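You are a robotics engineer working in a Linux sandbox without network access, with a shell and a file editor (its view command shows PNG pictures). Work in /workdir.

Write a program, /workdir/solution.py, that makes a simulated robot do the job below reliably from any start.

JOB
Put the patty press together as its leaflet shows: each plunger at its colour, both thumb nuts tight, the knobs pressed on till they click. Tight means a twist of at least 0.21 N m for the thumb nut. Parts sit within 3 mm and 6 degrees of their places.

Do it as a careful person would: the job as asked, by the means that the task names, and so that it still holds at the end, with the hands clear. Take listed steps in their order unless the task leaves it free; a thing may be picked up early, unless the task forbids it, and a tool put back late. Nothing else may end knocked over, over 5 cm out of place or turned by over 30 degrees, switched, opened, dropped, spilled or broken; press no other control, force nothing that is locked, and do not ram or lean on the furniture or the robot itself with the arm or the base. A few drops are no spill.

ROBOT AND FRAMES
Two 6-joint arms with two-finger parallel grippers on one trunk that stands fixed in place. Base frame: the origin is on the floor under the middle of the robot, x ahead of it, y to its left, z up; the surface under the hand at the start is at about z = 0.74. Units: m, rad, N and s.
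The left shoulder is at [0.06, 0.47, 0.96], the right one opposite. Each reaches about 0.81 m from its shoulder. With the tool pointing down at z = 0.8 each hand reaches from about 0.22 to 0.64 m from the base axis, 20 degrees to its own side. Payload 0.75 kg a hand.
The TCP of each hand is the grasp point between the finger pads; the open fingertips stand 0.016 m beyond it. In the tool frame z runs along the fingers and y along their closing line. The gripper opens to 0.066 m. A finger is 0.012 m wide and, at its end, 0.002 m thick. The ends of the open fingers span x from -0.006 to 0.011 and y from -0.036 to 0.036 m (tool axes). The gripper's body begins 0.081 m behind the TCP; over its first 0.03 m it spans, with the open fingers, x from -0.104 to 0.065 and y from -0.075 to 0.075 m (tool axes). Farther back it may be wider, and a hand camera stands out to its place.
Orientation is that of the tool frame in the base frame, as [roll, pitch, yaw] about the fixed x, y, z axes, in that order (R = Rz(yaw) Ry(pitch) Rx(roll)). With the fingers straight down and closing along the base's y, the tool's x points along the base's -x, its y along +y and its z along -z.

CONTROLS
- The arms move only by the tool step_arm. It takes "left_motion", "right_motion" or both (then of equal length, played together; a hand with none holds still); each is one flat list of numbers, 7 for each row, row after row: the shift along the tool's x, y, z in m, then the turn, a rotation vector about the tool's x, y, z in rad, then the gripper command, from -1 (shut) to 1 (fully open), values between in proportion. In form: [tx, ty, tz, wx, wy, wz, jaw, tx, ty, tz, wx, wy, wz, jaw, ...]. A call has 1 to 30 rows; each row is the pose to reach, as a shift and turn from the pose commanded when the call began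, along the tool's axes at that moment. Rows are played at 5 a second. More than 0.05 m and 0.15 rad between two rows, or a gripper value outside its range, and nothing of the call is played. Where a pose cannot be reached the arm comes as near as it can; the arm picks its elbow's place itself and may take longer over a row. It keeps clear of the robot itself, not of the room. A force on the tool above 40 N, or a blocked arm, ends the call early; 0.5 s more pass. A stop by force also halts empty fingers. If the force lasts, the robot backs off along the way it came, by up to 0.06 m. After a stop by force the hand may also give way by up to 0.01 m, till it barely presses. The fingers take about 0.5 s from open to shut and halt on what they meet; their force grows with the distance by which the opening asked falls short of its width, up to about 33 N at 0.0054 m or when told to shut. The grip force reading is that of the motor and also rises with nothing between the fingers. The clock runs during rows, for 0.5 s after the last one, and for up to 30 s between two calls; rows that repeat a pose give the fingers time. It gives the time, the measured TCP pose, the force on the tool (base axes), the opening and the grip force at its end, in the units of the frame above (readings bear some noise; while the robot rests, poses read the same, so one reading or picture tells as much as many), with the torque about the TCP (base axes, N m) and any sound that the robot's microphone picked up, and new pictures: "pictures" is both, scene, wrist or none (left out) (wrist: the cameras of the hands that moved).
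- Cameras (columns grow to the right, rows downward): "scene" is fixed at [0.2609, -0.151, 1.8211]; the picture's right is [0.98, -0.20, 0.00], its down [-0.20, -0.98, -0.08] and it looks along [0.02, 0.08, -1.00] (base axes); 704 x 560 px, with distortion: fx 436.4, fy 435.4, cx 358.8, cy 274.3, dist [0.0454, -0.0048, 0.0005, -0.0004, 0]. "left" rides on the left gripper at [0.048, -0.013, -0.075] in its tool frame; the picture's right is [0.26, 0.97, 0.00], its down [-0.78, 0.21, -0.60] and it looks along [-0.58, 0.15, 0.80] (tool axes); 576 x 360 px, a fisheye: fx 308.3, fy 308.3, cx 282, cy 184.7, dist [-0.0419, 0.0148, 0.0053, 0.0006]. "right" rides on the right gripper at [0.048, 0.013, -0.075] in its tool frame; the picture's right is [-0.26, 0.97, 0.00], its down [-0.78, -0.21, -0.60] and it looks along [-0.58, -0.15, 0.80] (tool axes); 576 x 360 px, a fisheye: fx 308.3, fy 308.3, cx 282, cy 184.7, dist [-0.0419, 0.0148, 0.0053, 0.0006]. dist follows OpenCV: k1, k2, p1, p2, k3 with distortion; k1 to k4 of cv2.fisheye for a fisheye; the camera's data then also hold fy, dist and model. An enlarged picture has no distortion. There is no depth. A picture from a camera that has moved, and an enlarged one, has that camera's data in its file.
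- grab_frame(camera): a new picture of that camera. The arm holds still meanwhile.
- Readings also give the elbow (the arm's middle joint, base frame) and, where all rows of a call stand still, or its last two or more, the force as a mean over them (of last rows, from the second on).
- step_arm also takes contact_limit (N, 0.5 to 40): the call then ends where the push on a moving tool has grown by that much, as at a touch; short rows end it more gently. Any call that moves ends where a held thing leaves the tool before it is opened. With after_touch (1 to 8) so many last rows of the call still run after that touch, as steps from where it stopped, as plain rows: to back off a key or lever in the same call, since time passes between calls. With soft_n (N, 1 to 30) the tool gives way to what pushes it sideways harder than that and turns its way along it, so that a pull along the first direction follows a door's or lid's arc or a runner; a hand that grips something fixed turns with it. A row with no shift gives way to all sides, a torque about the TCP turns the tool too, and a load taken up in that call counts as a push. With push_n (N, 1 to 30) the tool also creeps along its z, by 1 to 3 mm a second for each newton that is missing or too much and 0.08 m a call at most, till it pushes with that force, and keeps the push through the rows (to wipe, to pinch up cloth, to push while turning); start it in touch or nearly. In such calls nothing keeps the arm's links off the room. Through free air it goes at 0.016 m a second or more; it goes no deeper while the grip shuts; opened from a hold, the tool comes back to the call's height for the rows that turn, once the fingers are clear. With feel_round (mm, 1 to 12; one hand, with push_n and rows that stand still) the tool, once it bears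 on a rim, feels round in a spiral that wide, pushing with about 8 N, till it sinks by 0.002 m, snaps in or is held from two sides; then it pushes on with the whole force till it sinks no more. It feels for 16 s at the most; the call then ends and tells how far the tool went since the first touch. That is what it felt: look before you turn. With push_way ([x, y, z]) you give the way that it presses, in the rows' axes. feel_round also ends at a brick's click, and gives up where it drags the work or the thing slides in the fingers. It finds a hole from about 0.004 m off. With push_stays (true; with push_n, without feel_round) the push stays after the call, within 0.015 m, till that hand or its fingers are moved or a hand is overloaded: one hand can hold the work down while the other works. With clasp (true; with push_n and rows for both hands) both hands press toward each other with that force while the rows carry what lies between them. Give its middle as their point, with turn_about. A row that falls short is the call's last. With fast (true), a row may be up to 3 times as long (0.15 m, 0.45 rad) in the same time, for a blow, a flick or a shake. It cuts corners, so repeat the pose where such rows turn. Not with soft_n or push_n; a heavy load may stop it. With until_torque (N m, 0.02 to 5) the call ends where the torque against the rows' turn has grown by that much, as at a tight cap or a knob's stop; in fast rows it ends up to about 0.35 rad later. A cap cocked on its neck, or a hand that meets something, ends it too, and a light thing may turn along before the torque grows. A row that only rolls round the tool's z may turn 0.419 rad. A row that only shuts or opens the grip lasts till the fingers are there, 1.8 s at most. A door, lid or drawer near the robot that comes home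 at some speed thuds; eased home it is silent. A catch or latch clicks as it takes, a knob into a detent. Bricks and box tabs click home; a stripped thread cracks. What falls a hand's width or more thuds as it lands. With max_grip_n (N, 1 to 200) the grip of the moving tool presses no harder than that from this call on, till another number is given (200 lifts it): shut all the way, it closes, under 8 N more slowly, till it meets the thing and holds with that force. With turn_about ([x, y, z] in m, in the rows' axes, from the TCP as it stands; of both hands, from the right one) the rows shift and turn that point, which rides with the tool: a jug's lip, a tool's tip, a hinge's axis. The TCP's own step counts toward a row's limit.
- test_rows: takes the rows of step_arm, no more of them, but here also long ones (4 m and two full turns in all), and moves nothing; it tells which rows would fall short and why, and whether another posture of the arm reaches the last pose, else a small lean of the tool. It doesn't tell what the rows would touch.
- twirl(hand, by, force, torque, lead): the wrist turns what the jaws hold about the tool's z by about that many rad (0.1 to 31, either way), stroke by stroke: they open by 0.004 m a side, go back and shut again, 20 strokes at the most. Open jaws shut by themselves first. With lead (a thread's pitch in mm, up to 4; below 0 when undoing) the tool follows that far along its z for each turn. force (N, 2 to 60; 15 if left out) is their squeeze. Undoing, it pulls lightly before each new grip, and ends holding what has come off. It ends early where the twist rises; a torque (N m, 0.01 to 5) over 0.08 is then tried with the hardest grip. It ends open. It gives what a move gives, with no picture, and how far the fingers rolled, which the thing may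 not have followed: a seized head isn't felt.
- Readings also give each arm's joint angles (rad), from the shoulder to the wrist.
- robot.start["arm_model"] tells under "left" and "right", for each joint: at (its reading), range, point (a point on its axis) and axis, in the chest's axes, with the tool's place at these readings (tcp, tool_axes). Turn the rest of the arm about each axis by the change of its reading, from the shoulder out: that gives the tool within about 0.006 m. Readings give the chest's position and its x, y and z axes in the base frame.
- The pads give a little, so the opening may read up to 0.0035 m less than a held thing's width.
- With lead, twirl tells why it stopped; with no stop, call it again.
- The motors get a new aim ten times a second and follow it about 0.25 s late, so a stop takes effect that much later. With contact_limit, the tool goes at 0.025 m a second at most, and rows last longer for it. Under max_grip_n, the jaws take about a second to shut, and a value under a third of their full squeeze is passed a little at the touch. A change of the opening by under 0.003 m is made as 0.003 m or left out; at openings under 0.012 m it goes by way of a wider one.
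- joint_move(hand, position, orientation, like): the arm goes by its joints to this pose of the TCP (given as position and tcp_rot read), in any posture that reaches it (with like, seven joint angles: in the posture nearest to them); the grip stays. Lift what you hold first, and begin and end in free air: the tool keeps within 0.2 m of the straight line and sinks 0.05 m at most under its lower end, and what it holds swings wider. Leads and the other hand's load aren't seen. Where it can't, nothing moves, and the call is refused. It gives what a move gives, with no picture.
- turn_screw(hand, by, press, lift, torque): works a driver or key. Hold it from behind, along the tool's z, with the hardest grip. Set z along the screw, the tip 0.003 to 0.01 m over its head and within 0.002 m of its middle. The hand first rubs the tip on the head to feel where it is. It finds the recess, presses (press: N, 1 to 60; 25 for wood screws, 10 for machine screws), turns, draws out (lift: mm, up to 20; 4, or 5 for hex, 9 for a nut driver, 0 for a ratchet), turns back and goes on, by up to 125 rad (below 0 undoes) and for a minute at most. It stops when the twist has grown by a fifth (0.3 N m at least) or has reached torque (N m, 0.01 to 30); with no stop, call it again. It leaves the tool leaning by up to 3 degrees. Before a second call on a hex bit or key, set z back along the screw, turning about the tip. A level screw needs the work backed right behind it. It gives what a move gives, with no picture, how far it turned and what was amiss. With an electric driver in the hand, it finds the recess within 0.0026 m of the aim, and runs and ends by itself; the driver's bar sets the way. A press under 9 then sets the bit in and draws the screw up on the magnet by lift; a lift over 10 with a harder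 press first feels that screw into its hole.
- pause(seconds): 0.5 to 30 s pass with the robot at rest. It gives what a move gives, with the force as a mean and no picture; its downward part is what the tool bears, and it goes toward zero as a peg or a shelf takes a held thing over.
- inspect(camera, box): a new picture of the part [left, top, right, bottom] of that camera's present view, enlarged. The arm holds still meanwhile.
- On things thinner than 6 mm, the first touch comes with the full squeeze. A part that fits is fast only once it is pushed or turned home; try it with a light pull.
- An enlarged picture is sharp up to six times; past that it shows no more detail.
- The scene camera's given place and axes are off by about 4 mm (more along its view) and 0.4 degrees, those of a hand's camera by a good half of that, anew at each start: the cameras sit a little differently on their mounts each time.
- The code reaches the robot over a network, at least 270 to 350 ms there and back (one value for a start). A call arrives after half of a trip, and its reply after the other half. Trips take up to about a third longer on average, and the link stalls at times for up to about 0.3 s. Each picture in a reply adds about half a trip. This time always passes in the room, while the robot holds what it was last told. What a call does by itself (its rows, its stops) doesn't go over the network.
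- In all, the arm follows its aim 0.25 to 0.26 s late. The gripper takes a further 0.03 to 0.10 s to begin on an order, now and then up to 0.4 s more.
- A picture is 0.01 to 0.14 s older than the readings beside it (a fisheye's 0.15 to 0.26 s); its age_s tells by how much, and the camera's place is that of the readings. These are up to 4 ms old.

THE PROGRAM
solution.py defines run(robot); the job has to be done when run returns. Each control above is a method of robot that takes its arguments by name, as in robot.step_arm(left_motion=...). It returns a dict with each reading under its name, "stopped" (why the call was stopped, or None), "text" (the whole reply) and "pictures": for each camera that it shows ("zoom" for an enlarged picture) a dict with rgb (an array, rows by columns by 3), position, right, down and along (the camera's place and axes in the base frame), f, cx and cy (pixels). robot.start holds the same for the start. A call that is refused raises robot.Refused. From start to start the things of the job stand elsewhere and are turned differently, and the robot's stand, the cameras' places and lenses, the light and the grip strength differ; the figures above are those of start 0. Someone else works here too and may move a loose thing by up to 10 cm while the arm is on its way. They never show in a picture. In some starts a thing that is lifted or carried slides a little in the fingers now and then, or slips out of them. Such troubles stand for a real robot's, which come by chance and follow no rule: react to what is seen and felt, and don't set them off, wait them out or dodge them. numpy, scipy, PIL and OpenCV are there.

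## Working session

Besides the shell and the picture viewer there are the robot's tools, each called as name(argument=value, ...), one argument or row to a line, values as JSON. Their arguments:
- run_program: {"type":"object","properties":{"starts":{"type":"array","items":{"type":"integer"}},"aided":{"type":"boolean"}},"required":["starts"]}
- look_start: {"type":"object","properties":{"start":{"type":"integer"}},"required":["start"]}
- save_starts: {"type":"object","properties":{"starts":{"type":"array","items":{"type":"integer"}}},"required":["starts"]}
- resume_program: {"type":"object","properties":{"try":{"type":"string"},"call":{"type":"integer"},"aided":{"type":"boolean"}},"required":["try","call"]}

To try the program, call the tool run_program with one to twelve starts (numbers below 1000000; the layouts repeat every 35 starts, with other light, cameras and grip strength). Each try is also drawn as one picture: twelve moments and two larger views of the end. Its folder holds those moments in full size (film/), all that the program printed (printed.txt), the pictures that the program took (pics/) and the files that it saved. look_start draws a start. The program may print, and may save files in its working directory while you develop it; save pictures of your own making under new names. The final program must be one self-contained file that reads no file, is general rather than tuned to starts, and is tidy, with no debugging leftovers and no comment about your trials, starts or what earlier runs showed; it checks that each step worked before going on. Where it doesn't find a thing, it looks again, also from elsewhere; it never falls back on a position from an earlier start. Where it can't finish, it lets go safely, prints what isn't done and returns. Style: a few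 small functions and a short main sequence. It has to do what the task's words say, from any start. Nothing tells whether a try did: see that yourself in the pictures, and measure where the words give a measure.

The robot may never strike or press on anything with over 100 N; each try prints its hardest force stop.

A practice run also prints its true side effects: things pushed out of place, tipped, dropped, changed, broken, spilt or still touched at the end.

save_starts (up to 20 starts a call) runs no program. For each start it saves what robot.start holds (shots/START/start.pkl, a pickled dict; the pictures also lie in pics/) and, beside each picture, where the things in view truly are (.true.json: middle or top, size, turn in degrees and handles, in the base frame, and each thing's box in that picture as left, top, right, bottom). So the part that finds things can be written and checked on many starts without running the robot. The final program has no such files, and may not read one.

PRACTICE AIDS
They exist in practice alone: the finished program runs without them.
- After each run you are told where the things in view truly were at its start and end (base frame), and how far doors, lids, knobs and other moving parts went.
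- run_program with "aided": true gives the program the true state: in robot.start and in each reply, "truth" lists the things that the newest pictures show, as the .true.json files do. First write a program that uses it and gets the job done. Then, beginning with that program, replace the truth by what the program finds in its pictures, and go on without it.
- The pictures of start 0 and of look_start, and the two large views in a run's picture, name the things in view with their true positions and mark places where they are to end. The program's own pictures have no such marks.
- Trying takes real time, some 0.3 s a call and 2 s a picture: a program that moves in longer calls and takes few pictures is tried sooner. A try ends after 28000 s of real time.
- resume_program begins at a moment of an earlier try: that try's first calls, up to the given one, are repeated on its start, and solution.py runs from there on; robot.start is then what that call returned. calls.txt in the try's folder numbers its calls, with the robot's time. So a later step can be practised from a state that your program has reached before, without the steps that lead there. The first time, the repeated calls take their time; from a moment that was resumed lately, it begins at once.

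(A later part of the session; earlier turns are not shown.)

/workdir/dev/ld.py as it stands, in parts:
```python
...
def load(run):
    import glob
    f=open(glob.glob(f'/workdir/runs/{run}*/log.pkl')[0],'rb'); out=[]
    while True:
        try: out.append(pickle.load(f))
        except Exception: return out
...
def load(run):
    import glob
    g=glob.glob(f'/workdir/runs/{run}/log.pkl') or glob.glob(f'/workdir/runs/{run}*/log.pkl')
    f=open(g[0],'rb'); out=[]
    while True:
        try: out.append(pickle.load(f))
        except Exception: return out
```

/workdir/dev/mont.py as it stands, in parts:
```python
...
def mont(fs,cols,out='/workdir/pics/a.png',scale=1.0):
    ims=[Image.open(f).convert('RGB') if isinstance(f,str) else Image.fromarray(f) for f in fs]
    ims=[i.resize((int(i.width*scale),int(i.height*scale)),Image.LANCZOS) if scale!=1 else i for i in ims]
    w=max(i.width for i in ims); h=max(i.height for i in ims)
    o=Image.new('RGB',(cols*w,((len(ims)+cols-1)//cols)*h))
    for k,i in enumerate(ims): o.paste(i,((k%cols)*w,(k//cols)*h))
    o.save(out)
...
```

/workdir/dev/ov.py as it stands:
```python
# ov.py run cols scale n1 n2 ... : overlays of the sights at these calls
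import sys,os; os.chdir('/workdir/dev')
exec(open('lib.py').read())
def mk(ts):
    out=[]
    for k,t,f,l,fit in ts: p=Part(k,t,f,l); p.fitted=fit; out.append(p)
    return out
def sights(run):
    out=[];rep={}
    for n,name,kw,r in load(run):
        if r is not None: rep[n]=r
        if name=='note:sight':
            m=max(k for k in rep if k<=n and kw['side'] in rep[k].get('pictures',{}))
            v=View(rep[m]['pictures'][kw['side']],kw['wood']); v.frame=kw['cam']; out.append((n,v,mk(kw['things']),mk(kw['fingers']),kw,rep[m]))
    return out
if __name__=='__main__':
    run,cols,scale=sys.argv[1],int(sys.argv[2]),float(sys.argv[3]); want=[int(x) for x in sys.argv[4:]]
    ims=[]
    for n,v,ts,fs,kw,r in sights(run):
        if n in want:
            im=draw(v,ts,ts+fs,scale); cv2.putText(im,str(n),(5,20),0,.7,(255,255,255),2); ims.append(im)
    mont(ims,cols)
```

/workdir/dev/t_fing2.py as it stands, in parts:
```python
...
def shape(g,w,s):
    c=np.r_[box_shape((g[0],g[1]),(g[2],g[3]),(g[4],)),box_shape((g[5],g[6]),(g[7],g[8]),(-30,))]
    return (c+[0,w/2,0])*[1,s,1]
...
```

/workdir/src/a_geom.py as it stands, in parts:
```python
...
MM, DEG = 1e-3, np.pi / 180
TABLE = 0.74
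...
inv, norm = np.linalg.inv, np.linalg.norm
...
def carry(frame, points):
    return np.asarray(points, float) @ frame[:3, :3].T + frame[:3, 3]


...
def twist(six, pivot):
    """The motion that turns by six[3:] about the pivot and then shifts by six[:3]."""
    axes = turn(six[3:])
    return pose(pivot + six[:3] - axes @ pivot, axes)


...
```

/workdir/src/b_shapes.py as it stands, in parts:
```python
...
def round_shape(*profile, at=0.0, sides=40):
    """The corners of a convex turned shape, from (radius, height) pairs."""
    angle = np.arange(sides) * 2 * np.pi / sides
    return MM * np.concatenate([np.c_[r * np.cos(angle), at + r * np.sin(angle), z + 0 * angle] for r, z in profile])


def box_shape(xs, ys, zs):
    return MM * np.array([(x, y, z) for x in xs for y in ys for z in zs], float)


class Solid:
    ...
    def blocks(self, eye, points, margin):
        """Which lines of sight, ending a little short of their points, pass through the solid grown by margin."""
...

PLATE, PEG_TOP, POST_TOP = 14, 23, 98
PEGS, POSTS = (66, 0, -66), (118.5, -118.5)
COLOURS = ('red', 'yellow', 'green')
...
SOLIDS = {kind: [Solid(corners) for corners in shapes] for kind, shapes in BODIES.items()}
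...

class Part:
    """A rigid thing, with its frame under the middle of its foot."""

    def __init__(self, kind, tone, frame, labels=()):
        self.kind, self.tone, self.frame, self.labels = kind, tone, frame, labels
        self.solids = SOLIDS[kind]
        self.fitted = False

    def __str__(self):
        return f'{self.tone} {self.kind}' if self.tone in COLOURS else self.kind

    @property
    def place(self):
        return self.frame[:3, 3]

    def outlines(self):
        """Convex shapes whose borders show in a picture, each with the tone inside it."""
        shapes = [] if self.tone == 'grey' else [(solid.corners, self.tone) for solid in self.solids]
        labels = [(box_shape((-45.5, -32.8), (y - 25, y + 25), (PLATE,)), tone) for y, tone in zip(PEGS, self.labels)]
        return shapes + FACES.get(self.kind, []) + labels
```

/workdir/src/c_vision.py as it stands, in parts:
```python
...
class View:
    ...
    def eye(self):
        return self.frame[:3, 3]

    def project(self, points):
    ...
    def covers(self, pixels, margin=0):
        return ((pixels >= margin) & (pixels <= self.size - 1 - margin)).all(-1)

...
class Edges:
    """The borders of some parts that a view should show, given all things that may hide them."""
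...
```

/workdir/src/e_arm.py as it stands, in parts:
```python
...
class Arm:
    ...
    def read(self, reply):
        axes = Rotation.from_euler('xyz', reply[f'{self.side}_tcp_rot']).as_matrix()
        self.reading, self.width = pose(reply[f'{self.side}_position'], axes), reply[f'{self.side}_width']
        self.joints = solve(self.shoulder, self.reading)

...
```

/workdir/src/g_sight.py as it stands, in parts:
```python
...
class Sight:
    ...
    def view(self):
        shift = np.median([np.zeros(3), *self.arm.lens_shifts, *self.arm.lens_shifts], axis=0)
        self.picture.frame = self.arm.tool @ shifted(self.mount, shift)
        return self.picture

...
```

View /workdir/pics/a.png

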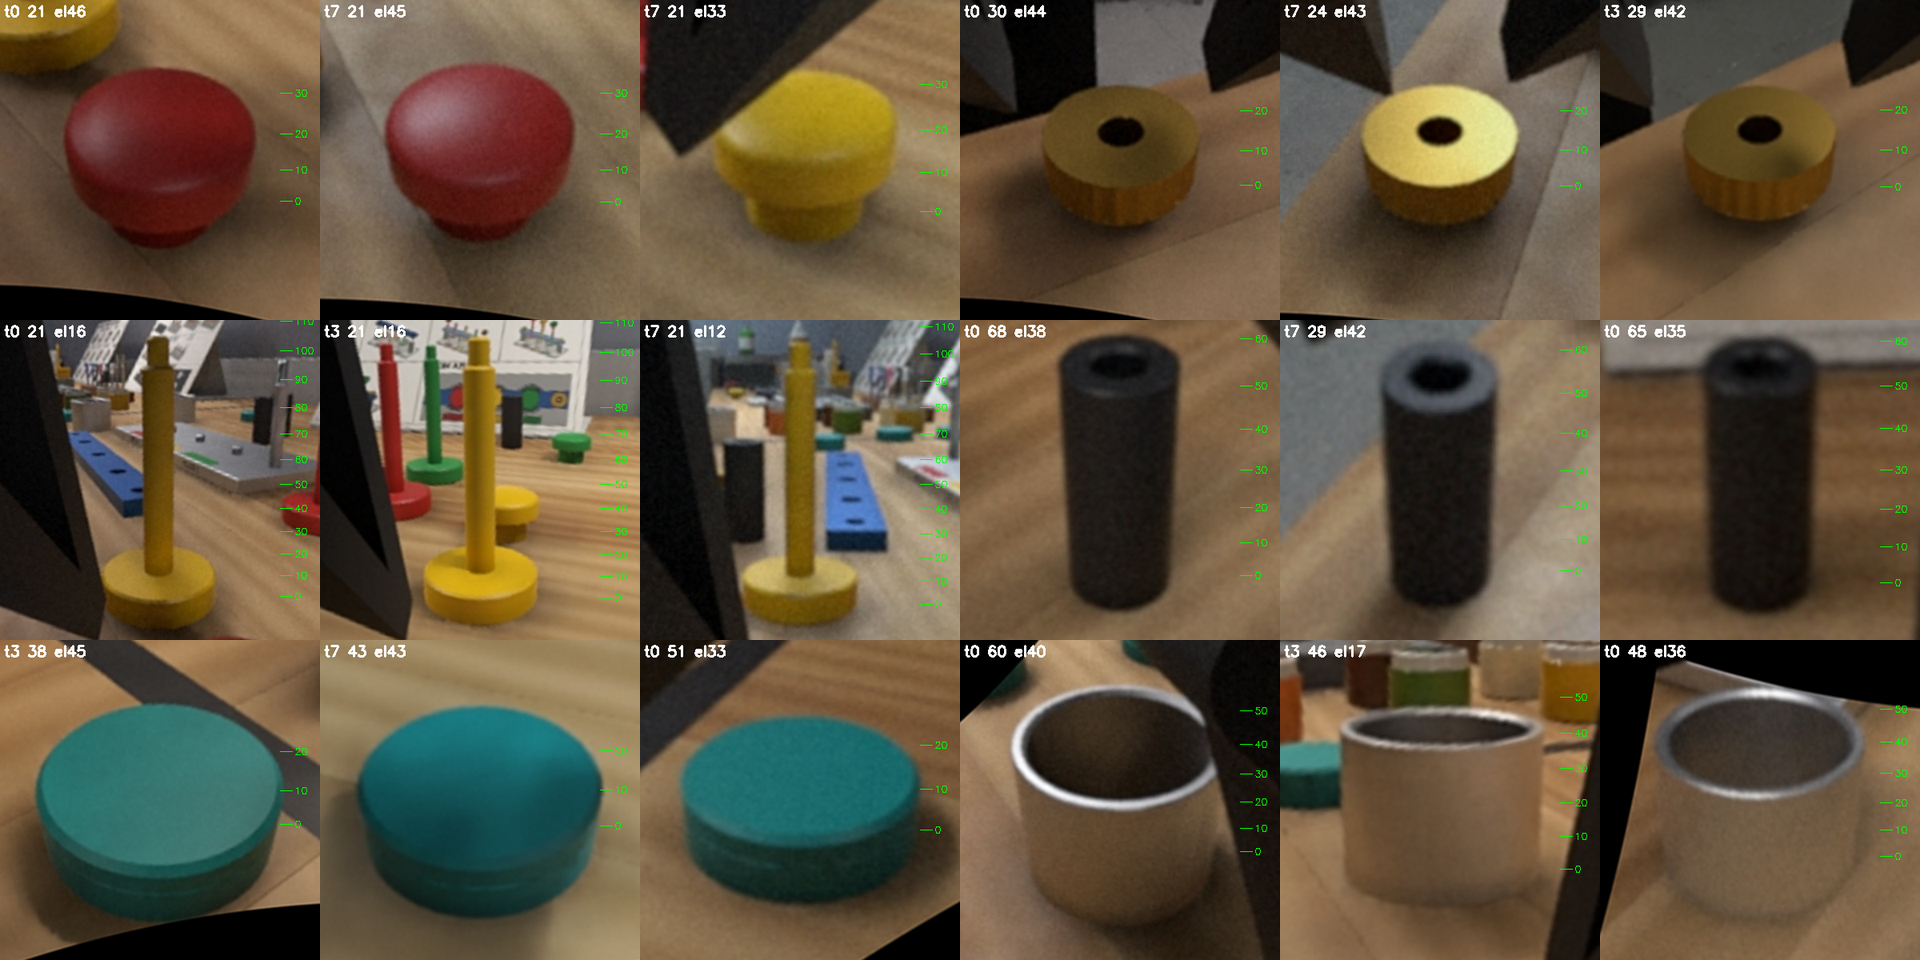

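```bash
cd /workdir/dev; cat > ba.py <<'E'
exec(open('ov.py').read().split("if __name__")[0])
import pickle,time
D=dict(disc_r=23.5,disc_ct=1.5,disc_cb=.5,ring_ro=28,ring_ri=25,pl_r=23.5,pl_h=12,pl_cb=1.,pl_ct=1.,rod_r=5.8,rod_h=94,tip_r=4,tip_c=1,sp_r=11,
 bar_w=16,bar_l=135,bar_r1=6.5,bar_r2=5.5,bar_p=66,bar_q=118.5,nut_r=15,nut_z=4,nut_ri=4.3,st_r=11,kn_z=12,kn_r=18,kn_h=22,kn_c=1,kn_d=25.2,kn_cb=1,
 b_w=47.5,b_l=135,plate=14,la0=45.5,la1=32.8,lal=25,lap=66,post_q=118.5,post_t=97.5,post_r=2.8,peg_p=66,peg_t=22,peg_r=2.8,th_r=4,po_r=5,po_h=78,sp_ri=5.5)
def shapes(D):
    d=type('D',(),D); B={}
    B['disc']=[round_shape((d.disc_r-d.disc_cb,0),(d.disc_r,d.disc_cb),(d.disc_r,15-d.disc_ct),(d.disc_r-d.disc_ct,15))]
    B['ring']=[round_shape((d.ring_ro,0),(d.ring_ro,42))]
    B['plunger']=[round_shape((d.pl_r-d.pl_cb,0),(d.pl_r,d.pl_cb),(d.pl_r,d.pl_h-d.pl_ct),(d.pl_r-d.pl_ct,d.pl_h)),round_shape((d.rod_r,d.pl_h-.5),(d.rod_r,d.rod_h-.8),(d.rod_r-.8,d.rod_h),sides=24),round_shape((d.tip_r,d.rod_h-.5),(d.tip_r,104-d.tip_c),(d.tip_r-d.tip_c,104),sides=24)]
    B['spacer']=[round_shape((d.sp_r-.5,0),(d.sp_r,.5),(d.sp_r,54.5),(d.sp_r-.5,55),sides=32)]
    B['bar']=[box_shape((-d.bar_w,d.bar_w),(-d.bar_l,d.bar_l),(0,12))]
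    B['nut']=[round_shape((d.nut_r,d.nut_z),(d.nut_r,15))]
    B['knob']=[round_shape((d.st_r,0),(d.st_r,d.kn_z+.5),sides=24),round_shape((d.kn_r-d.kn_cb,d.kn_z),(d.kn_r,d.kn_z+d.kn_cb),(d.kn_r,d.kn_h-d.kn_c),(d.kn_r-d.kn_c,d.kn_h),(10,d.kn_d),(1,26))]
    B['base']=[box_shape((-d.b_w,d.b_w),(-d.b_l,d.b_l),(0,d.plate))]+[round_shape((5,d.plate),(5,d.po_h),(4,d.post_t-1.2),(d.post_r,d.post_t),at=y,sides=12) for y in (d.post_q,-d.post_q)]+[round_shape((4,d.plate),(4,d.peg_t-1.2),(d.peg_r,d.peg_t),at=y,sides=12) for y in (d.peg_p,0,-d.peg_p)]
    F={'ring':[(round_shape((d.ring_ro,42)),'grey'),(round_shape((d.ring_ri,42)),'-grey')],'nut':[(round_shape((d.nut_ri,15),sides=20),'hole')],
       'bar':[(round_shape((r,12),at=y,sides=20),'-blue') for r,y in ((d.bar_r1,d.bar_p),(d.bar_r1,0),(d.bar_r1,-d.bar_p),(d.bar_r2,d.bar_q),(d.bar_r2,-d.bar_q))],
       'spacer':[(round_shape((d.sp_ri,55),sides=20),'any')],
       'base':[(box_shape((-d.b_w,d.b_w),(-d.b_l,d.b_l),(d.plate,)),'grey')]+[(round_shape((d.post_r,d.post_t),at=y,sides=20),'any') for y in (d.post_q,-d.post_q)]+[(round_shape((d.peg_r,d.peg_t),at=y,sides=20),'any') for y in (d.peg_p,0,-d.peg_p)]
          +[(box_shape((-d.la0,-d.la1),(y-d.lal,y+d.lal),(d.plate,)),t) for y,t in zip((d.lap,0,-d.lap),COLOURS)]}
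    O={k:([(c,'own') for c in B[k]] if k not in('ring','base') else [])+F.get(k,[]) for k in B}
    return B,O
_lk=likeness
def border2(view,corners,spacing):
    sight=corners.mean(0)-view.eye; sight/=norm(sight); side=np.cross(sight,np.eye(3)[np.argmin(abs(sight))]); side/=norm(side); rays=corners-view.eye
    if (rays@sight).min()<.002: return None
    flat=rays@np.c_[side,np.cross(sight,side)]/(rays@sight)[:,None]
    o=cv2.convexHull((1e3*flat).astype(np.float32),returnPoints=False).ravel(); o2=np.roll(o,-1); s,e=rays[o],rays[o2]; n=np.cross(e,s)
    span=norm(n,axis=1)/(norm(s,axis=1)*norm(e,axis=1))*view.lens['f']; tot=np.r_[0,np.cumsum(span)]; cnt=int(np.clip(tot[-1]/spacing,12,400))
    al=np.interp((np.arange(cnt)+.5)/cnt*tot[-1],tot,np.arange(len(tot))); k=al.astype(int); t=al-k
    p=view.eye+s[k]+t[:,None]*(e-s)[k]
    return p,p+.5*MM*n[k]/norm(n[k],axis=1)[:,None],o[k],o2[k],t
class E2(Edges):
    def __init__(s,view,parts,things,O,OFF):
        P=[];Q=[];T=[];W=[];I=[];J=[];U=[]
        for ix,part in enumerate(parts):
            for (c,tone),off in zip(O[part.kind],OFF[part.kind]):
                b=border2(view,carry(part.frame,c),4.)
                if b is None: continue
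                if tone=='any' and norm(b[0][0]-view.eye)>.2: continue
                P.append(b[0]);Q.append(b[1]);I.append(b[2]+off);J.append(b[3]+off);U.append(b[4]);T+=[part.tone if tone=='own' else tone]*len(b[0]);W+=[ix]*len(b[0])
        points,outside,I,J,U=map(np.concatenate,(P,Q,I,J,U)); tones=np.array(T); owner=np.array(W)
        shown=view.covers(view.project(points),4)&(norm(points-view.eye,axis=1)<.35)
        for thing in things:
            back=inv(thing.frame); own=owner==(parts.index(thing) if thing in parts else -1)
            for chosen,margin in ((own&shown,-.2*MM),(~own&shown,(3 if thing.kind=='finger' else 1.)*MM)):
                for solid in thing.solids if chosen.any() else (): shown[chosen]&=~solid.blocks(carry(back,view.eye),carry(back,points[chosen]),margin)
            alike=shown&(tones==thing.tone)&(thing.tone!='grey')
            for solid in thing.solids if alike.any() else (): shown[alike]&=~solid.blocks(carry(back,view.eye),carry(back,3*outside[alike]-2*view.eye),0)
        s.points,s.outside,s.tones,s.owner,s.I,s.J,s.U=[a[shown] for a in (points,outside,tones,owner,I,J,U)]
    def search(s,view,motion,reach):
        global likeness
        likeness=lambda rgb,t:(np.broadcast_to(-.125*np.arange(rgb.shape[1]),rgb.shape[:2]) if t=='any' else _lk(rgb,t))
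        r=Edges.search(s,view,motion,reach); likeness=_lk; return r
def flat(O):
    OFF={};C=[];n=0
    for k in O:
        OFF[k]=[]
        for c,_ in O[k]: OFF[k].append(n);C.append(c);n+=len(c)
    return np.concatenate(C),OFF
if __name__=='__main__':
  RUNS=[]
  for run in ('012_start0','012_start3','012_start7'):
    S=sights(run); L=load(run); parts=S[-1][2]
    truth=L[0][3]['truth']; truth=truth if isinstance(truth,list) else sum([list(v) if isinstance(v,list) else v['things'] for v in truth.values()],[])
    tr={}
    for i,p in enumerate(parts):
        c=[t['centre'][:2] for t in truth if p.kind in t['name'] and norm(np.array(t['centre'][:2])-p.place[:2])<.02]
        if c: tr[i]=np.array(c[0])
    views=[(v,[Part('finger','black',inv(v.frame)@f.frame) for f in fs]) for n,v,ts,fs,kw,r in S]
    # move map onto truth
    A=np.array([parts[i].place[:2] for i in tr]);Bt=np.array([tr[i] for i in tr]); a,b=A-A.mean(0),Bt-Bt.mean(0); th=np.arctan2((a[:,0]*b[:,1]-a[:,1]*b[:,0]).sum(),(a*b).sum())
    M=twist(np.r_[Bt.mean(0)-A.mean(0),0,0,0,th],np.r_[A.mean(0),TABLE]); print(run,len(tr),'scale',(a*b).sum()/(a*a).sum(),'res',(carry(M,np.c_[A,0*A[:,0]+TABLE])[:,:2]-Bt).std(0)*1e3)
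    for p in parts: p.frame=M@p.frame
    for v,_ in views: v.frame=M@v.frame
    RUNS.append((parts,views,tr))
  keys=list(D); nd=len(keys); D0=dict(D)
  for it,reach in enumerate((6,5,4,3,3,2,2,2,2)):
    B,O=shapes(D); C,OFF=flat(O); dC=np.array([(flat(shapes({**D,k:D[k]+.01})[1])[0]-C)*100 for k in keys])
    for k in B: SOLIDS[k]=[Solid(c) for c in B[k]]
    N=nd+sum(3*len(p)+6*len(v) for p,v,_ in RUNS); H=np.zeros((N,N)); g=np.zeros(N); at=nd; st={}
    H[:nd,:nd]+=np.eye(nd)/2**2; g[:nd]+=np.array([D[k]-D0[k] for k in keys])/4
    for parts,views,tr in RUNS:
        pa=at; at+=3*len(parts)
        for i,p in enumerate(parts):
            p.solids=SOLIDS[p.kind]; j=pa+3*i; H[j:j+3,j:j+3]+=np.eye(3)*.05
            if i in tr: H[j:j+2,j:j+2]+=np.eye(2)/.3**2; g[j:j+2]+=(p.place[:2]-tr[i])*1e3/.3**2
            if p.kind not in('bar','base'): H[j+2,j+2]+=1e6
        for v,fs in views:
            F=[Part('finger','black',v.frame@f.frame) for f in fs]; e=E2(v,parts,parts+F,O,OFF); H[at:at+6,at:at+6]+=np.eye(6)*.05
            if len(e.points)>30:
                px,nn,s=e.search(v,np.eye(4),reach); p0=v.project(e.points); r=((p0-px)*nn).sum(1)
                G=np.stack([((v.project(e.points+1e-6*w)-p0)*nn).sum(1)*1e6 for w in np.eye(3)],1)
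                R=np.array([p.frame for p in parts])[e.owner]; Gl=np.einsum('ni,nij->nj',G,R[:,:3,:3])
                Jd=np.einsum('nj,knj->nk',Gl,dC[:,e.I]*(1-e.U)[:,None]+dC[:,e.J]*e.U[:,None])
                Jp=np.zeros((len(r),3*len(parts))); ar=np.arange(len(r)); Jp[ar,3*e.owner]=G[:,0]*MM; Jp[ar,3*e.owner+1]=G[:,1]*MM; Jp[ar,3*e.owner+2]=np.cross(e.points-R[:,:3,3],G)[:,2]*MM
                Jc=-np.c_[G,np.cross(e.points-v.eye,G)]*MM
                J=np.c_[Jd,Jp,Jc]; ix=np.r_[np.arange(nd),pa+np.arange(3*len(parts)),at+np.arange(6)]
                w=s/(1+(r/max(reach/2,1.))**2)**2*.5
                H[np.ix_(ix,ix)]+=J.T@(w[:,None]*J); g[ix]+=J.T@(w*r)
                for o in set(e.owner):
                    for t in set(e.tones[e.owner==o]): m=(e.owner==o)&(e.tones==t); st.setdefault((parts[o].kind,t),[]).append(np.c_[r[m],s[m],norm(e.points[m]-v.eye,axis=1)])
            at+=6
    cov=inv(H); x=-cov@g; at=nd
    for k,dx in zip(keys,x): D[k]+=dx
    for parts,views,tr in RUNS:
        for p in parts: p.frame=twist(np.r_[x[at:at+2],0,0,0,x[at+2]]*MM,p.place.copy())@p.frame; at+=3
        for v,_ in views: v.frame=twist(x[at:at+6]*MM,v.eye.copy())@v.frame; at+=6
    a=np.concatenate([np.concatenate(z) for z in st.values()]); print(it,len(a),'med',np.median(abs(a[a[:,1]>.5,0])),'step',abs(x[:nd]).max())
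  print(', '.join(f'{k}={D[k]:.2f}({s:.2f})' for k,s in zip(keys,np.sqrt(np.diag(cov)))))
  for k in sorted(st): a=np.concatenate(st[k]); m=a[:,1]>.5; print(k[0],k[1],len(a),'found %.2f med %.2f bias near %.2f far %.2f'%(m.mean(),np.median(abs(a[m,0])),np.median(a[m&(a[:,2]<.17),0]),np.median(a[m&(a[:,2]>.22),0])))
  pickle.dump((D,[([p.frame for p in parts],[v.frame for v,_ in views]) for parts,views,tr in RUNS]),open('ba.pkl','wb'))
E
time python ba.py 2>&1 | grep -v Warn
```

```text
  return _methods._mean(a, axis=axis, dtype=dtype,
  ret = ret.dtype.type(ret / rcount)
012_start0 16 scale 0.9976609876061264 res [0.4359 0.584 ]
012_start3 16 scale 0.9976741813409133 res [0.3622 0.6475]
012_start7 16 scale 1.0044713337956597 res [0.7176 1.0919]
0 31018 med 0.4021869152772032 step 1.753046461901275
1 30900 med 0.28879305720257437 step 0.38997398818212065
2 30903 med 0.27217009663528874 step 0.1442486859952212
3 30917 med 0.2623788490883142 step 0.09373420218227546
4 30902 med 0.2570357397188784 step 0.041239608612761755
5 30910 med 0.24912489950551425 step 0.16037049036062095
6 30919 med 0.2395904511206729 step 0.0668129849812044
7 30933 med 0.23690569400760642 step 0.03983451828558117
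8 30936 med 0.23325407504995863 step 0.060679471453650984
disc_r=23.30(0.05), disc_ct=1.05(0.16), disc_cb=0.71(0.13), ring_ro=27.75(0.04), ring_ri=24.07(0.04), pl_r=23.18(0.05), pl_h=13.22(0.35), pl_cb=1.44(0.14), pl_ct=0.87(0.42), rod_r=5.80(0.03), rod_h=93.87(0.24), tip_r=3.94(0.07), tip_c=1.15(0.22), sp_r=11.29(0.03), bar_w=15.97(0.03), bar_l=134.93(0.08), bar_r1=6.89(0.08), bar_r2=5.46(0.11), bar_p=66.12(0.13), bar_q=117.92(0.15), nut_r=14.74(0.03), nut_z=5.07(0.10), nut_ri=4.28(0.04), st_r=11.60(0.14), kn_z=12.54(1.14), kn_r=17.76(0.05), kn_h=23.63(0.52), kn_c=1.32(0.57), kn_d=26.37(0.58), kn_cb=0.79(1.16), b_w=47.52(0.04), b_l=134.87(0.07), plate=13.95(0.07), la0=44.85(0.05), la1=32.32(0.05), lal=24.87(0.05), lap=66.06(0.07), post_q=118.19(0.10), post_t=97.18(0.13), post_r=3.04(0.04), peg_p=66.09(0.12), peg_t=21.96(0.15), peg_r=3.08(0.06), th_r=4.00(2.00), po_r=5.00(2.00), po_h=78.00(2.00), sp_ri=5.92(0.09)
bar -blue 2095 found 0.16 med 0.20 bias near -0.08 far 0.15
bar blue 4293 found 0.65 med 0.15 bias near -0.01 far -0.01
base any 595 found 0.90 med 0.35 bias near 0.01 far nan
base green 1215 found 0.91 med 0.20 bias near -0.26 far 0.04
base grey 4503 found 0.75 med 0.26 bias near 0.01 far -0.07
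base red 1166 found 0.94 med 0.20 bias near -0.13 far 0.12
base yellow 1180 found 0.78 med 0.24 bias near -0.09 far 0.16
disc teal 2115 found 0.94 med 0.20 bias near -0.01 far 0.03
knob green 164 found 0.99 med 0.19 bias near nan far 0.06
knob red 777 found 0.94 med 0.17 bias near -0.02 far 0.06
knob yellow 393 found 0.97 med 0.22 bias near -0.03 far 0.05
nut brass 2020 found 0.91 med 0.23 bias near -0.00 far 0.02
nut hole 710 found 0.92 med 0.27 bias near -0.13 far 0.35
plunger green 860 found 0.97 med 0.17 bias near -0.05 far 0.06
plunger red 1268 found 0.92 med 0.20 bias near -0.07 far 0.05
plunger yellow 1748 found 0.93 med 0.24 bias near -0.11 far 0.01
ring -grey 2038 found 0.59 med 0.45 bias near 0.10 far 0.09
ring grey 2292 found 0.82 med 0.34 bias near 0.05 far -0.21
spacer any 159 found 0.94 med 1.01 bias near -0.42 far nan
spacer black 1345 found 0.90 med 0.20 bias near -0.15 far 0.15
real	0m24.385s
user	0m42.950s
sys	0m0.485s
```

```bash
cd /workdir
python - <<'E'
import json,glob,numpy as np
for s in range(20):
    T=json.load(open(glob.glob(f'shots/{s}/pics/*scene.true.json')[0]))['things']
    b=[t for t in T if 'bar' in t['name']]; B=[t for t in T if 'base' in t['name'] or 'press' in t['name']]
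    print(s,[(t['centre'][:2],t['yaw']) for t in b],[(t['name'],t['centre'][:2],t['yaw']) for t in B], [t['centre'][:2] for t in T if 'nut' in t['name']])
E
cat runs/011_start12/log.txt | cut -c1-170 | sed -n 1,60p; tail -3 runs/011_start12/calls.txt | cut -c1-200
```

```text
0 [([0.358, -0.029], -94.0)] [] [[0.291, 0.08]]
1 [([0.378, 0.006], -92.0)] [] [[0.308, 0.122]]
2 [([0.431, -0.053], -90.0)] [] [[0.364, -0.053]]
3 [([0.371, 0.065], -90.0)] [] [[0.303, 0.239]]
4 [([0.474, -0.006], -85.0)] [] [[0.397, 0.018]]
5 [([0.365, -0.075], -90.0)] [] [[0.294, -0.033]]
6 [([0.365, -0.007], -93.0)] [] [[0.306, 0.121]]
7 [([0.412, 0.129], -100.0)] [] [[0.328, 0.158]]
8 [([0.414, 0.012], -87.0)] [] [[0.355, -0.042]]
9 [([0.378, -0.021], -87.0)] [] [[0.305, 0.036]]
10 [([0.385, 0.011], -92.0)] [] [[0.315, -0.012]]
11 [([0.433, 0.031], -90.0)] [] [[0.405, 0.213]]
12 [([0.375, 0.138], -85.0)] [] [[0.298, 0.145]]
13 [([0.384, 0.075], -91.0)] [] [[0.275, 0.301]]
14 [([0.41, 0.048], -94.0)] [] [[0.333, 0.061]]
15 [([0.386, 0.078], -92.0)] [] [[0.319, 0.055]]
16 [([0.361, 0.005], -88.0)] [] [[0.26, 0.044]]
17 [([0.374, -0.018], -93.0)] [] [[0.292, 0.079]]
18 [([0.384, 0.144], -90.0)] [] [[0.294, 0.145]]
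19 [([0.37, -0.019], -95.0)] [] [[0.296, 0.074]]
261 662.8 s step_arm
262 665.2 s step_arm
263 671.5 s step_armcat: runs/011_start12/log.txt: No such file or directory
```

```bash
cd /workdir; python - <<'E'
import re
s=open('src/b_shapes.py').read()
a=s.index("PLATE, PEG_TOP"); b=s.index("class Part")
new='''PLATE, PEG_TOP, POST_TOP = 14, 22, 97
PEGS, POSTS = (66, 0, -66), (118, -118)
COLOURS = ('red', 'yellow', 'green')
FINGERTIP = np.r_[box_shape((-2.6, 7.3), (0.2, 2), (16.9,)), box_shape((-19.5, 16.4), (4.9, 23.3), (-30,))]
BODIES = {
    'disc': [round_shape((22.6, 0), (23.3, 0.7), (23.3, 14), (22.3, 15))],
    'ring': [round_shape((27.8, 0), (27.8, 42))],
    'plunger': [round_shape((21.8, 0), (23.2, 1.5), (23.2, 12.4), (22.4, 13.3)),
                round_shape((5.8, 13), (5.8, 93), (5, 94), sides=16),
                round_shape((3.9, 93.5), (3.9, 103), (2.8, 104), sides=16)],
    'spacer': [round_shape((10.8, 0), (11.3, 0.5), (11.3, 54.5), (10.8, 55), sides=24)],
    'bar': [box_shape((-16, 16), (-135, 135), (0, 12))],
    'nut': [round_shape((14.75, 5), (14.75, 15))],
    'knob': [round_shape((11.6, 0), (11.6, 13), sides=24),
             round_shape((17, 12.5), (17.8, 13.3), (17.8, 22.3), (16.5, 23.6), (9, 26))],
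    'base': [box_shape((-47.5, 47.5), (-135, 135), (0, PLATE))]
    + [round_shape((5, PLATE), (5, 78), (4, POST_TOP - 1), (3, POST_TOP), at=y, sides=12) for y in POSTS]
    + [round_shape((4, PLATE), (4, PEG_TOP - 1), (3, PEG_TOP), at=y, sides=12) for y in PEGS],
    'tip': [FINGERTIP],
    'finger': [FINGERTIP, np.r_[box_shape((-19.5, 16.4), (4, 24), (-29,)), box_shape((-30, 24), (0, 30), (-81,))]],
    'hand': [box_shape((-25, 25), (-75, 75), (-105, -81)), box_shape((-104, 0), (-22, 22), (-135, -83)),
             box_shape((0, 66), (-30, 30), (-100, -70)), box_shape((-32, 32), (-30, 30), (-230, -81))],
}
SOLIDS = {kind: [Solid(corners) for corners in shapes] for kind, shapes in BODIES.items()}
FACES = {
    'ring': [(round_shape((27.8, 42)), 'grey'), (round_shape((24.1, 42)), '-grey')],
    'nut': [(round_shape((4.3, 15), sides=20), 'hole')],
    'bar': [(round_shape((6.9 if y in PEGS else 5.5, 12), at=y, sides=20), '-blue') for y in PEGS + POSTS],
    'base': [(box_shape((-47.5, 47.5), (-135, 135), (PLATE,)), 'grey')],
}


'''
s=s[:a]+new+s[b:]
s=s.replace("(-45.5, -32.8)","(-44.9, -32.3)")
open('src/b_shapes.py','w').write(s)
E
cd dev; python - <<'E'
exec(open('ov.py').read().split("if __name__")[0])
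S=sights('012_start7'); ims=[]; seen={}
for n,v,ts,fs,kw,r in S:
    w=round(r[kw['side']+'_width']*200)
    if (kw['side'],w) in seen or kw['side']=='left' and w not in (4,10): continue
    seen[kw['side'],w]=1
    im=(255*(v.lens['rgb']/255.)**.5).astype(np.uint8); im=cv2.resize(im,None,fx=1.6,fy=1.6,interpolation=cv2.INTER_CUBIC)
    for f in fs:
        for s in f.solids:
            c=carry(f.frame,s.corners)
            for i in range(len(c)):
                for j in range(i):
                    if bin(i^j).count('1')==1:
                        p=v.project(np.linspace(c[i],c[j],20))*1.6; cv2.polylines(im,[p.astype(np.int32)],False,(0,255,0),1)
    cv2.putText(im,f"{n} {r[kw['side']+'_width']}",(5,20),0,.7,(255,255,255),2); ims.append(im)
mont(ims[:6],2)
E
```

```text
(no output)
```

View /workdir/pics/a.png

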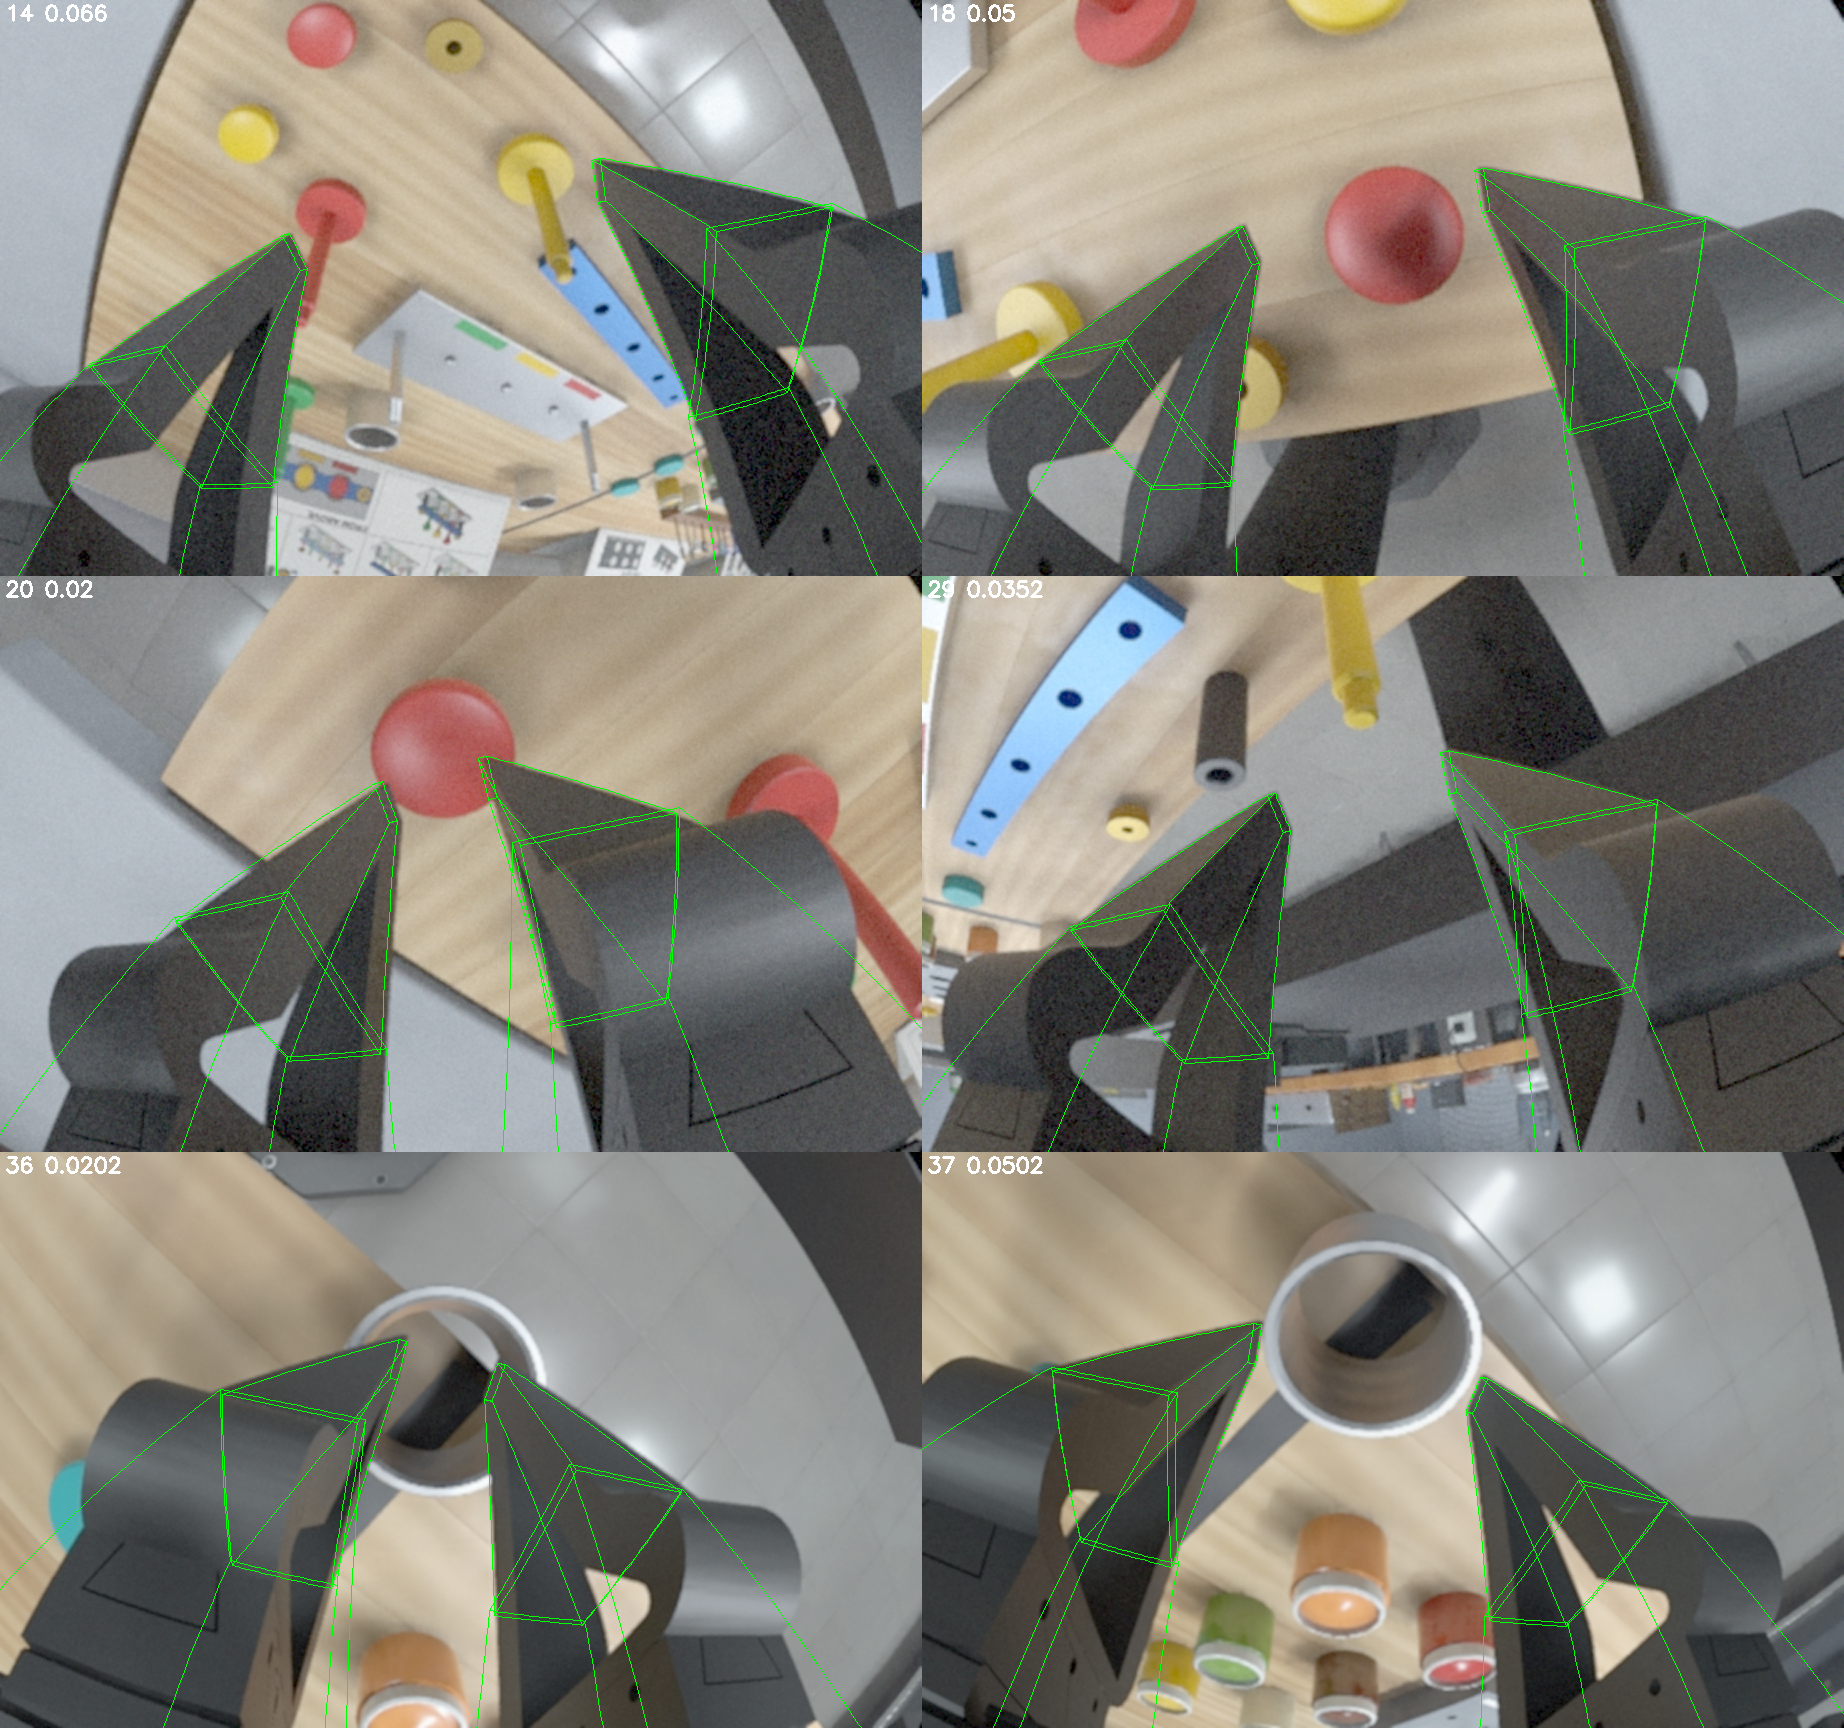

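```bash
cd /workdir/dev; python - <<'E'
exec(open('ov.py').read().split("if __name__")[0])
G={}
for run in ('012_start0','012_start3','012_start7'):
  for n,v,ts,fs,kw,r in sights(run):
    G.setdefault((run,kw['side'],round(r[kw['side']+'_width']*200)),[]).append((v,fs))
xs=np.arange(-40,45,1.);ys=np.arange(-10,70,1.);zs=np.arange(-85,20,1.)
P=np.stack(np.meshgrid(xs,ys,zs,indexing='ij'),-1).reshape(-1,3)*MM; votes=np.zeros(len(P));tot=np.zeros(len(P))
for k,l in G.items():
    if len(l)<2: continue
    free=np.max([likeness(v.rgb,'wood') for v,_ in l],0).astype(np.float32)
    v,fs=l[0]
    for f in fs:
        px=v.project(carry(f.frame,P)); ok=v.covers(px,1); q=px[ok].round().astype(int); votes[ok]+=free[q[:,1],q[:,0]]>.7; tot[ok]+=1
occ=((votes<1.5)&(tot>8)).reshape(len(xs),len(ys),len(zs))
for z in range(15,-70,-5):
    s=occ[:,:,list(zs).index(z)]
    print(z,' '.join(f'y{y}:[{xs[s[:,list(ys).index(y)]].min():.0f},{xs[s[:,list(ys).index(y)]].max():.0f}]' for y in range(0,70,5) if s[:,list(ys).index(y)].any()))
E
```

```text
15 y5:[-5,5] y10:[-16,2] y15:[-23,-1] y20:[-31,-4] y25:[-38,-6] y30:[-40,-9] y35:[-40,-12] y40:[-40,-15] y45:[-26,-19] y50:[-29,-21] y55:[-31,-21] y60:[-34,-20] y65:[-37,-23]
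10 y5:[-5,7] y10:[-17,4] y15:[-24,2] y20:[-32,-1] y25:[-39,-4] y30:[-40,-7] y35:[-40,-10] y40:[-40,-13] y45:[-25,-16] y50:[-27,-17] y55:[-30,-17] y60:[-33,-16] y65:[-36,-19]
5 y5:[-2,8] y10:[-18,6] y15:[-26,4] y20:[-33,1] y25:[-40,-2] y30:[-40,-4] y35:[-40,-7] y40:[-40,-11] y45:[-23,-13] y50:[-26,-13] y55:[-29,-13] y60:[-32,-15] y65:[-35,-16]
0 y5:[-12,10] y10:[-19,9] y15:[-27,6] y20:[-34,4] y25:[-40,1] y30:[-40,-2] y35:[-40,-6] y40:[-19,-9] y45:[-22,-10] y50:[-25,-9] y55:[-28,-9] y60:[-31,-12] y65:[-34,-14]
-5 y5:[-12,11] y10:[-20,10] y15:[-28,8] y20:[-35,6] y25:[-40,3] y30:[-40,0] y35:[-40,-4] y40:[-18,-6] y45:[-21,-5] y50:[-24,-8] y55:[-27,-8] y60:[-30,-9] y65:[-31,-14]
-10 y5:[-13,13] y10:[-21,12] y15:[-29,10] y20:[-36,8] y25:[-40,5] y30:[-40,2] y35:[-40,-1] y40:[-17,-2] y45:[-20,-4] y50:[-23,-4] y55:[-25,-4] y60:[-26,-9] y65:[-26,-16]
-15 y5:[-13,15] y10:[-22,13] y15:[-30,12] y20:[-37,11] y25:[-40,8] y30:[-40,5] y35:[-40,2] y40:[-16,0] y45:[-19,0] y50:[-20,0] y55:[-21,-3] y60:[-21,-10] y65:[-22,-20]
-20 y5:[-14,16] y10:[-24,15] y15:[-31,14] y20:[-38,12] y25:[-40,10] y30:[-40,6] y35:[-40,6] y40:[-14,4] y45:[-15,5] y50:[-15,2] y55:[-16,-5] y60:[-18,-14]
-25 y5:[-12,18] y10:[-25,17] y15:[-32,16] y20:[-39,14] y25:[-40,12] y30:[-40,7] y35:[-40,8] y40:[-9,8] y45:[-10,7] y50:[-11,1] y55:[-13,-8]
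-30 y5:[-8,20] y10:[-26,19] y15:[-33,17] y20:[-40,16] y25:[-40,12] y30:[-40,12] y35:[-40,12] y40:[-40,12] y45:[-7,6] y50:[-8,-2]
-35 y5:[-4,21] y10:[-27,20] y15:[-34,19] y20:[-40,16] y25:[-40,16] y30:[-40,16] y35:[-40,15] y40:[-40,12] y45:[-40,4]
-40 y5:[-1,23] y10:[-28,22] y15:[-36,19] y20:[-40,20] y25:[-40,19] y30:[-40,19] y35:[-40,17] y40:[-40,10] y45:[-40,0] y55:[-40,-19] y60:[-40,-26] y65:[-40,5]
-45 y5:[14,24] y10:[-30,23] y15:[-40,23] y20:[-40,23] y25:[-40,23] y30:[-40,23] y35:[-40,15] y40:[-40,6] y45:[-40,-5] y50:[-40,-12] y55:[-40,-19] y60:[-40,-26] y65:[-40,-3]
-50 y5:[19,27] y10:[-33,27] y15:[-40,27] y20:[-40,27] y25:[-40,26] y30:[-40,21] y35:[-40,11] y40:[-40,1] y45:[-40,-6] y50:[-40,-12] y55:[-40,-19] y60:[-40,0] y65:[-35,-3]
-55 y5:[-15,31] y10:[-29,31] y15:[-35,29] y20:[-40,27] y25:[-40,24] y30:[-40,16] y35:[-40,7] y40:[-40,1] y45:[-40,-6] y50:[-40,5] y55:[-40,2] y60:[-40,0] y65:[-20,-3]
-60 y5:[-13,32] y10:[-18,31] y15:[-23,28] y20:[-28,21] y25:[-33,18] y30:[-38,14] y35:[-40,8] y40:[-40,1] y45:[-40,8] y50:[-40,5] y55:[-40,3] y60:[-9,0] y65:[-10,-2]
-65 y0:[6,23] y5:[0,27] y10:[-5,25] y15:[-11,23] y20:[-13,20] y25:[-12,18] y30:[-17,14] y35:[6,8] y40:[7,14] y45:[5,9] y50:[3,10] y55:[8,8]
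```

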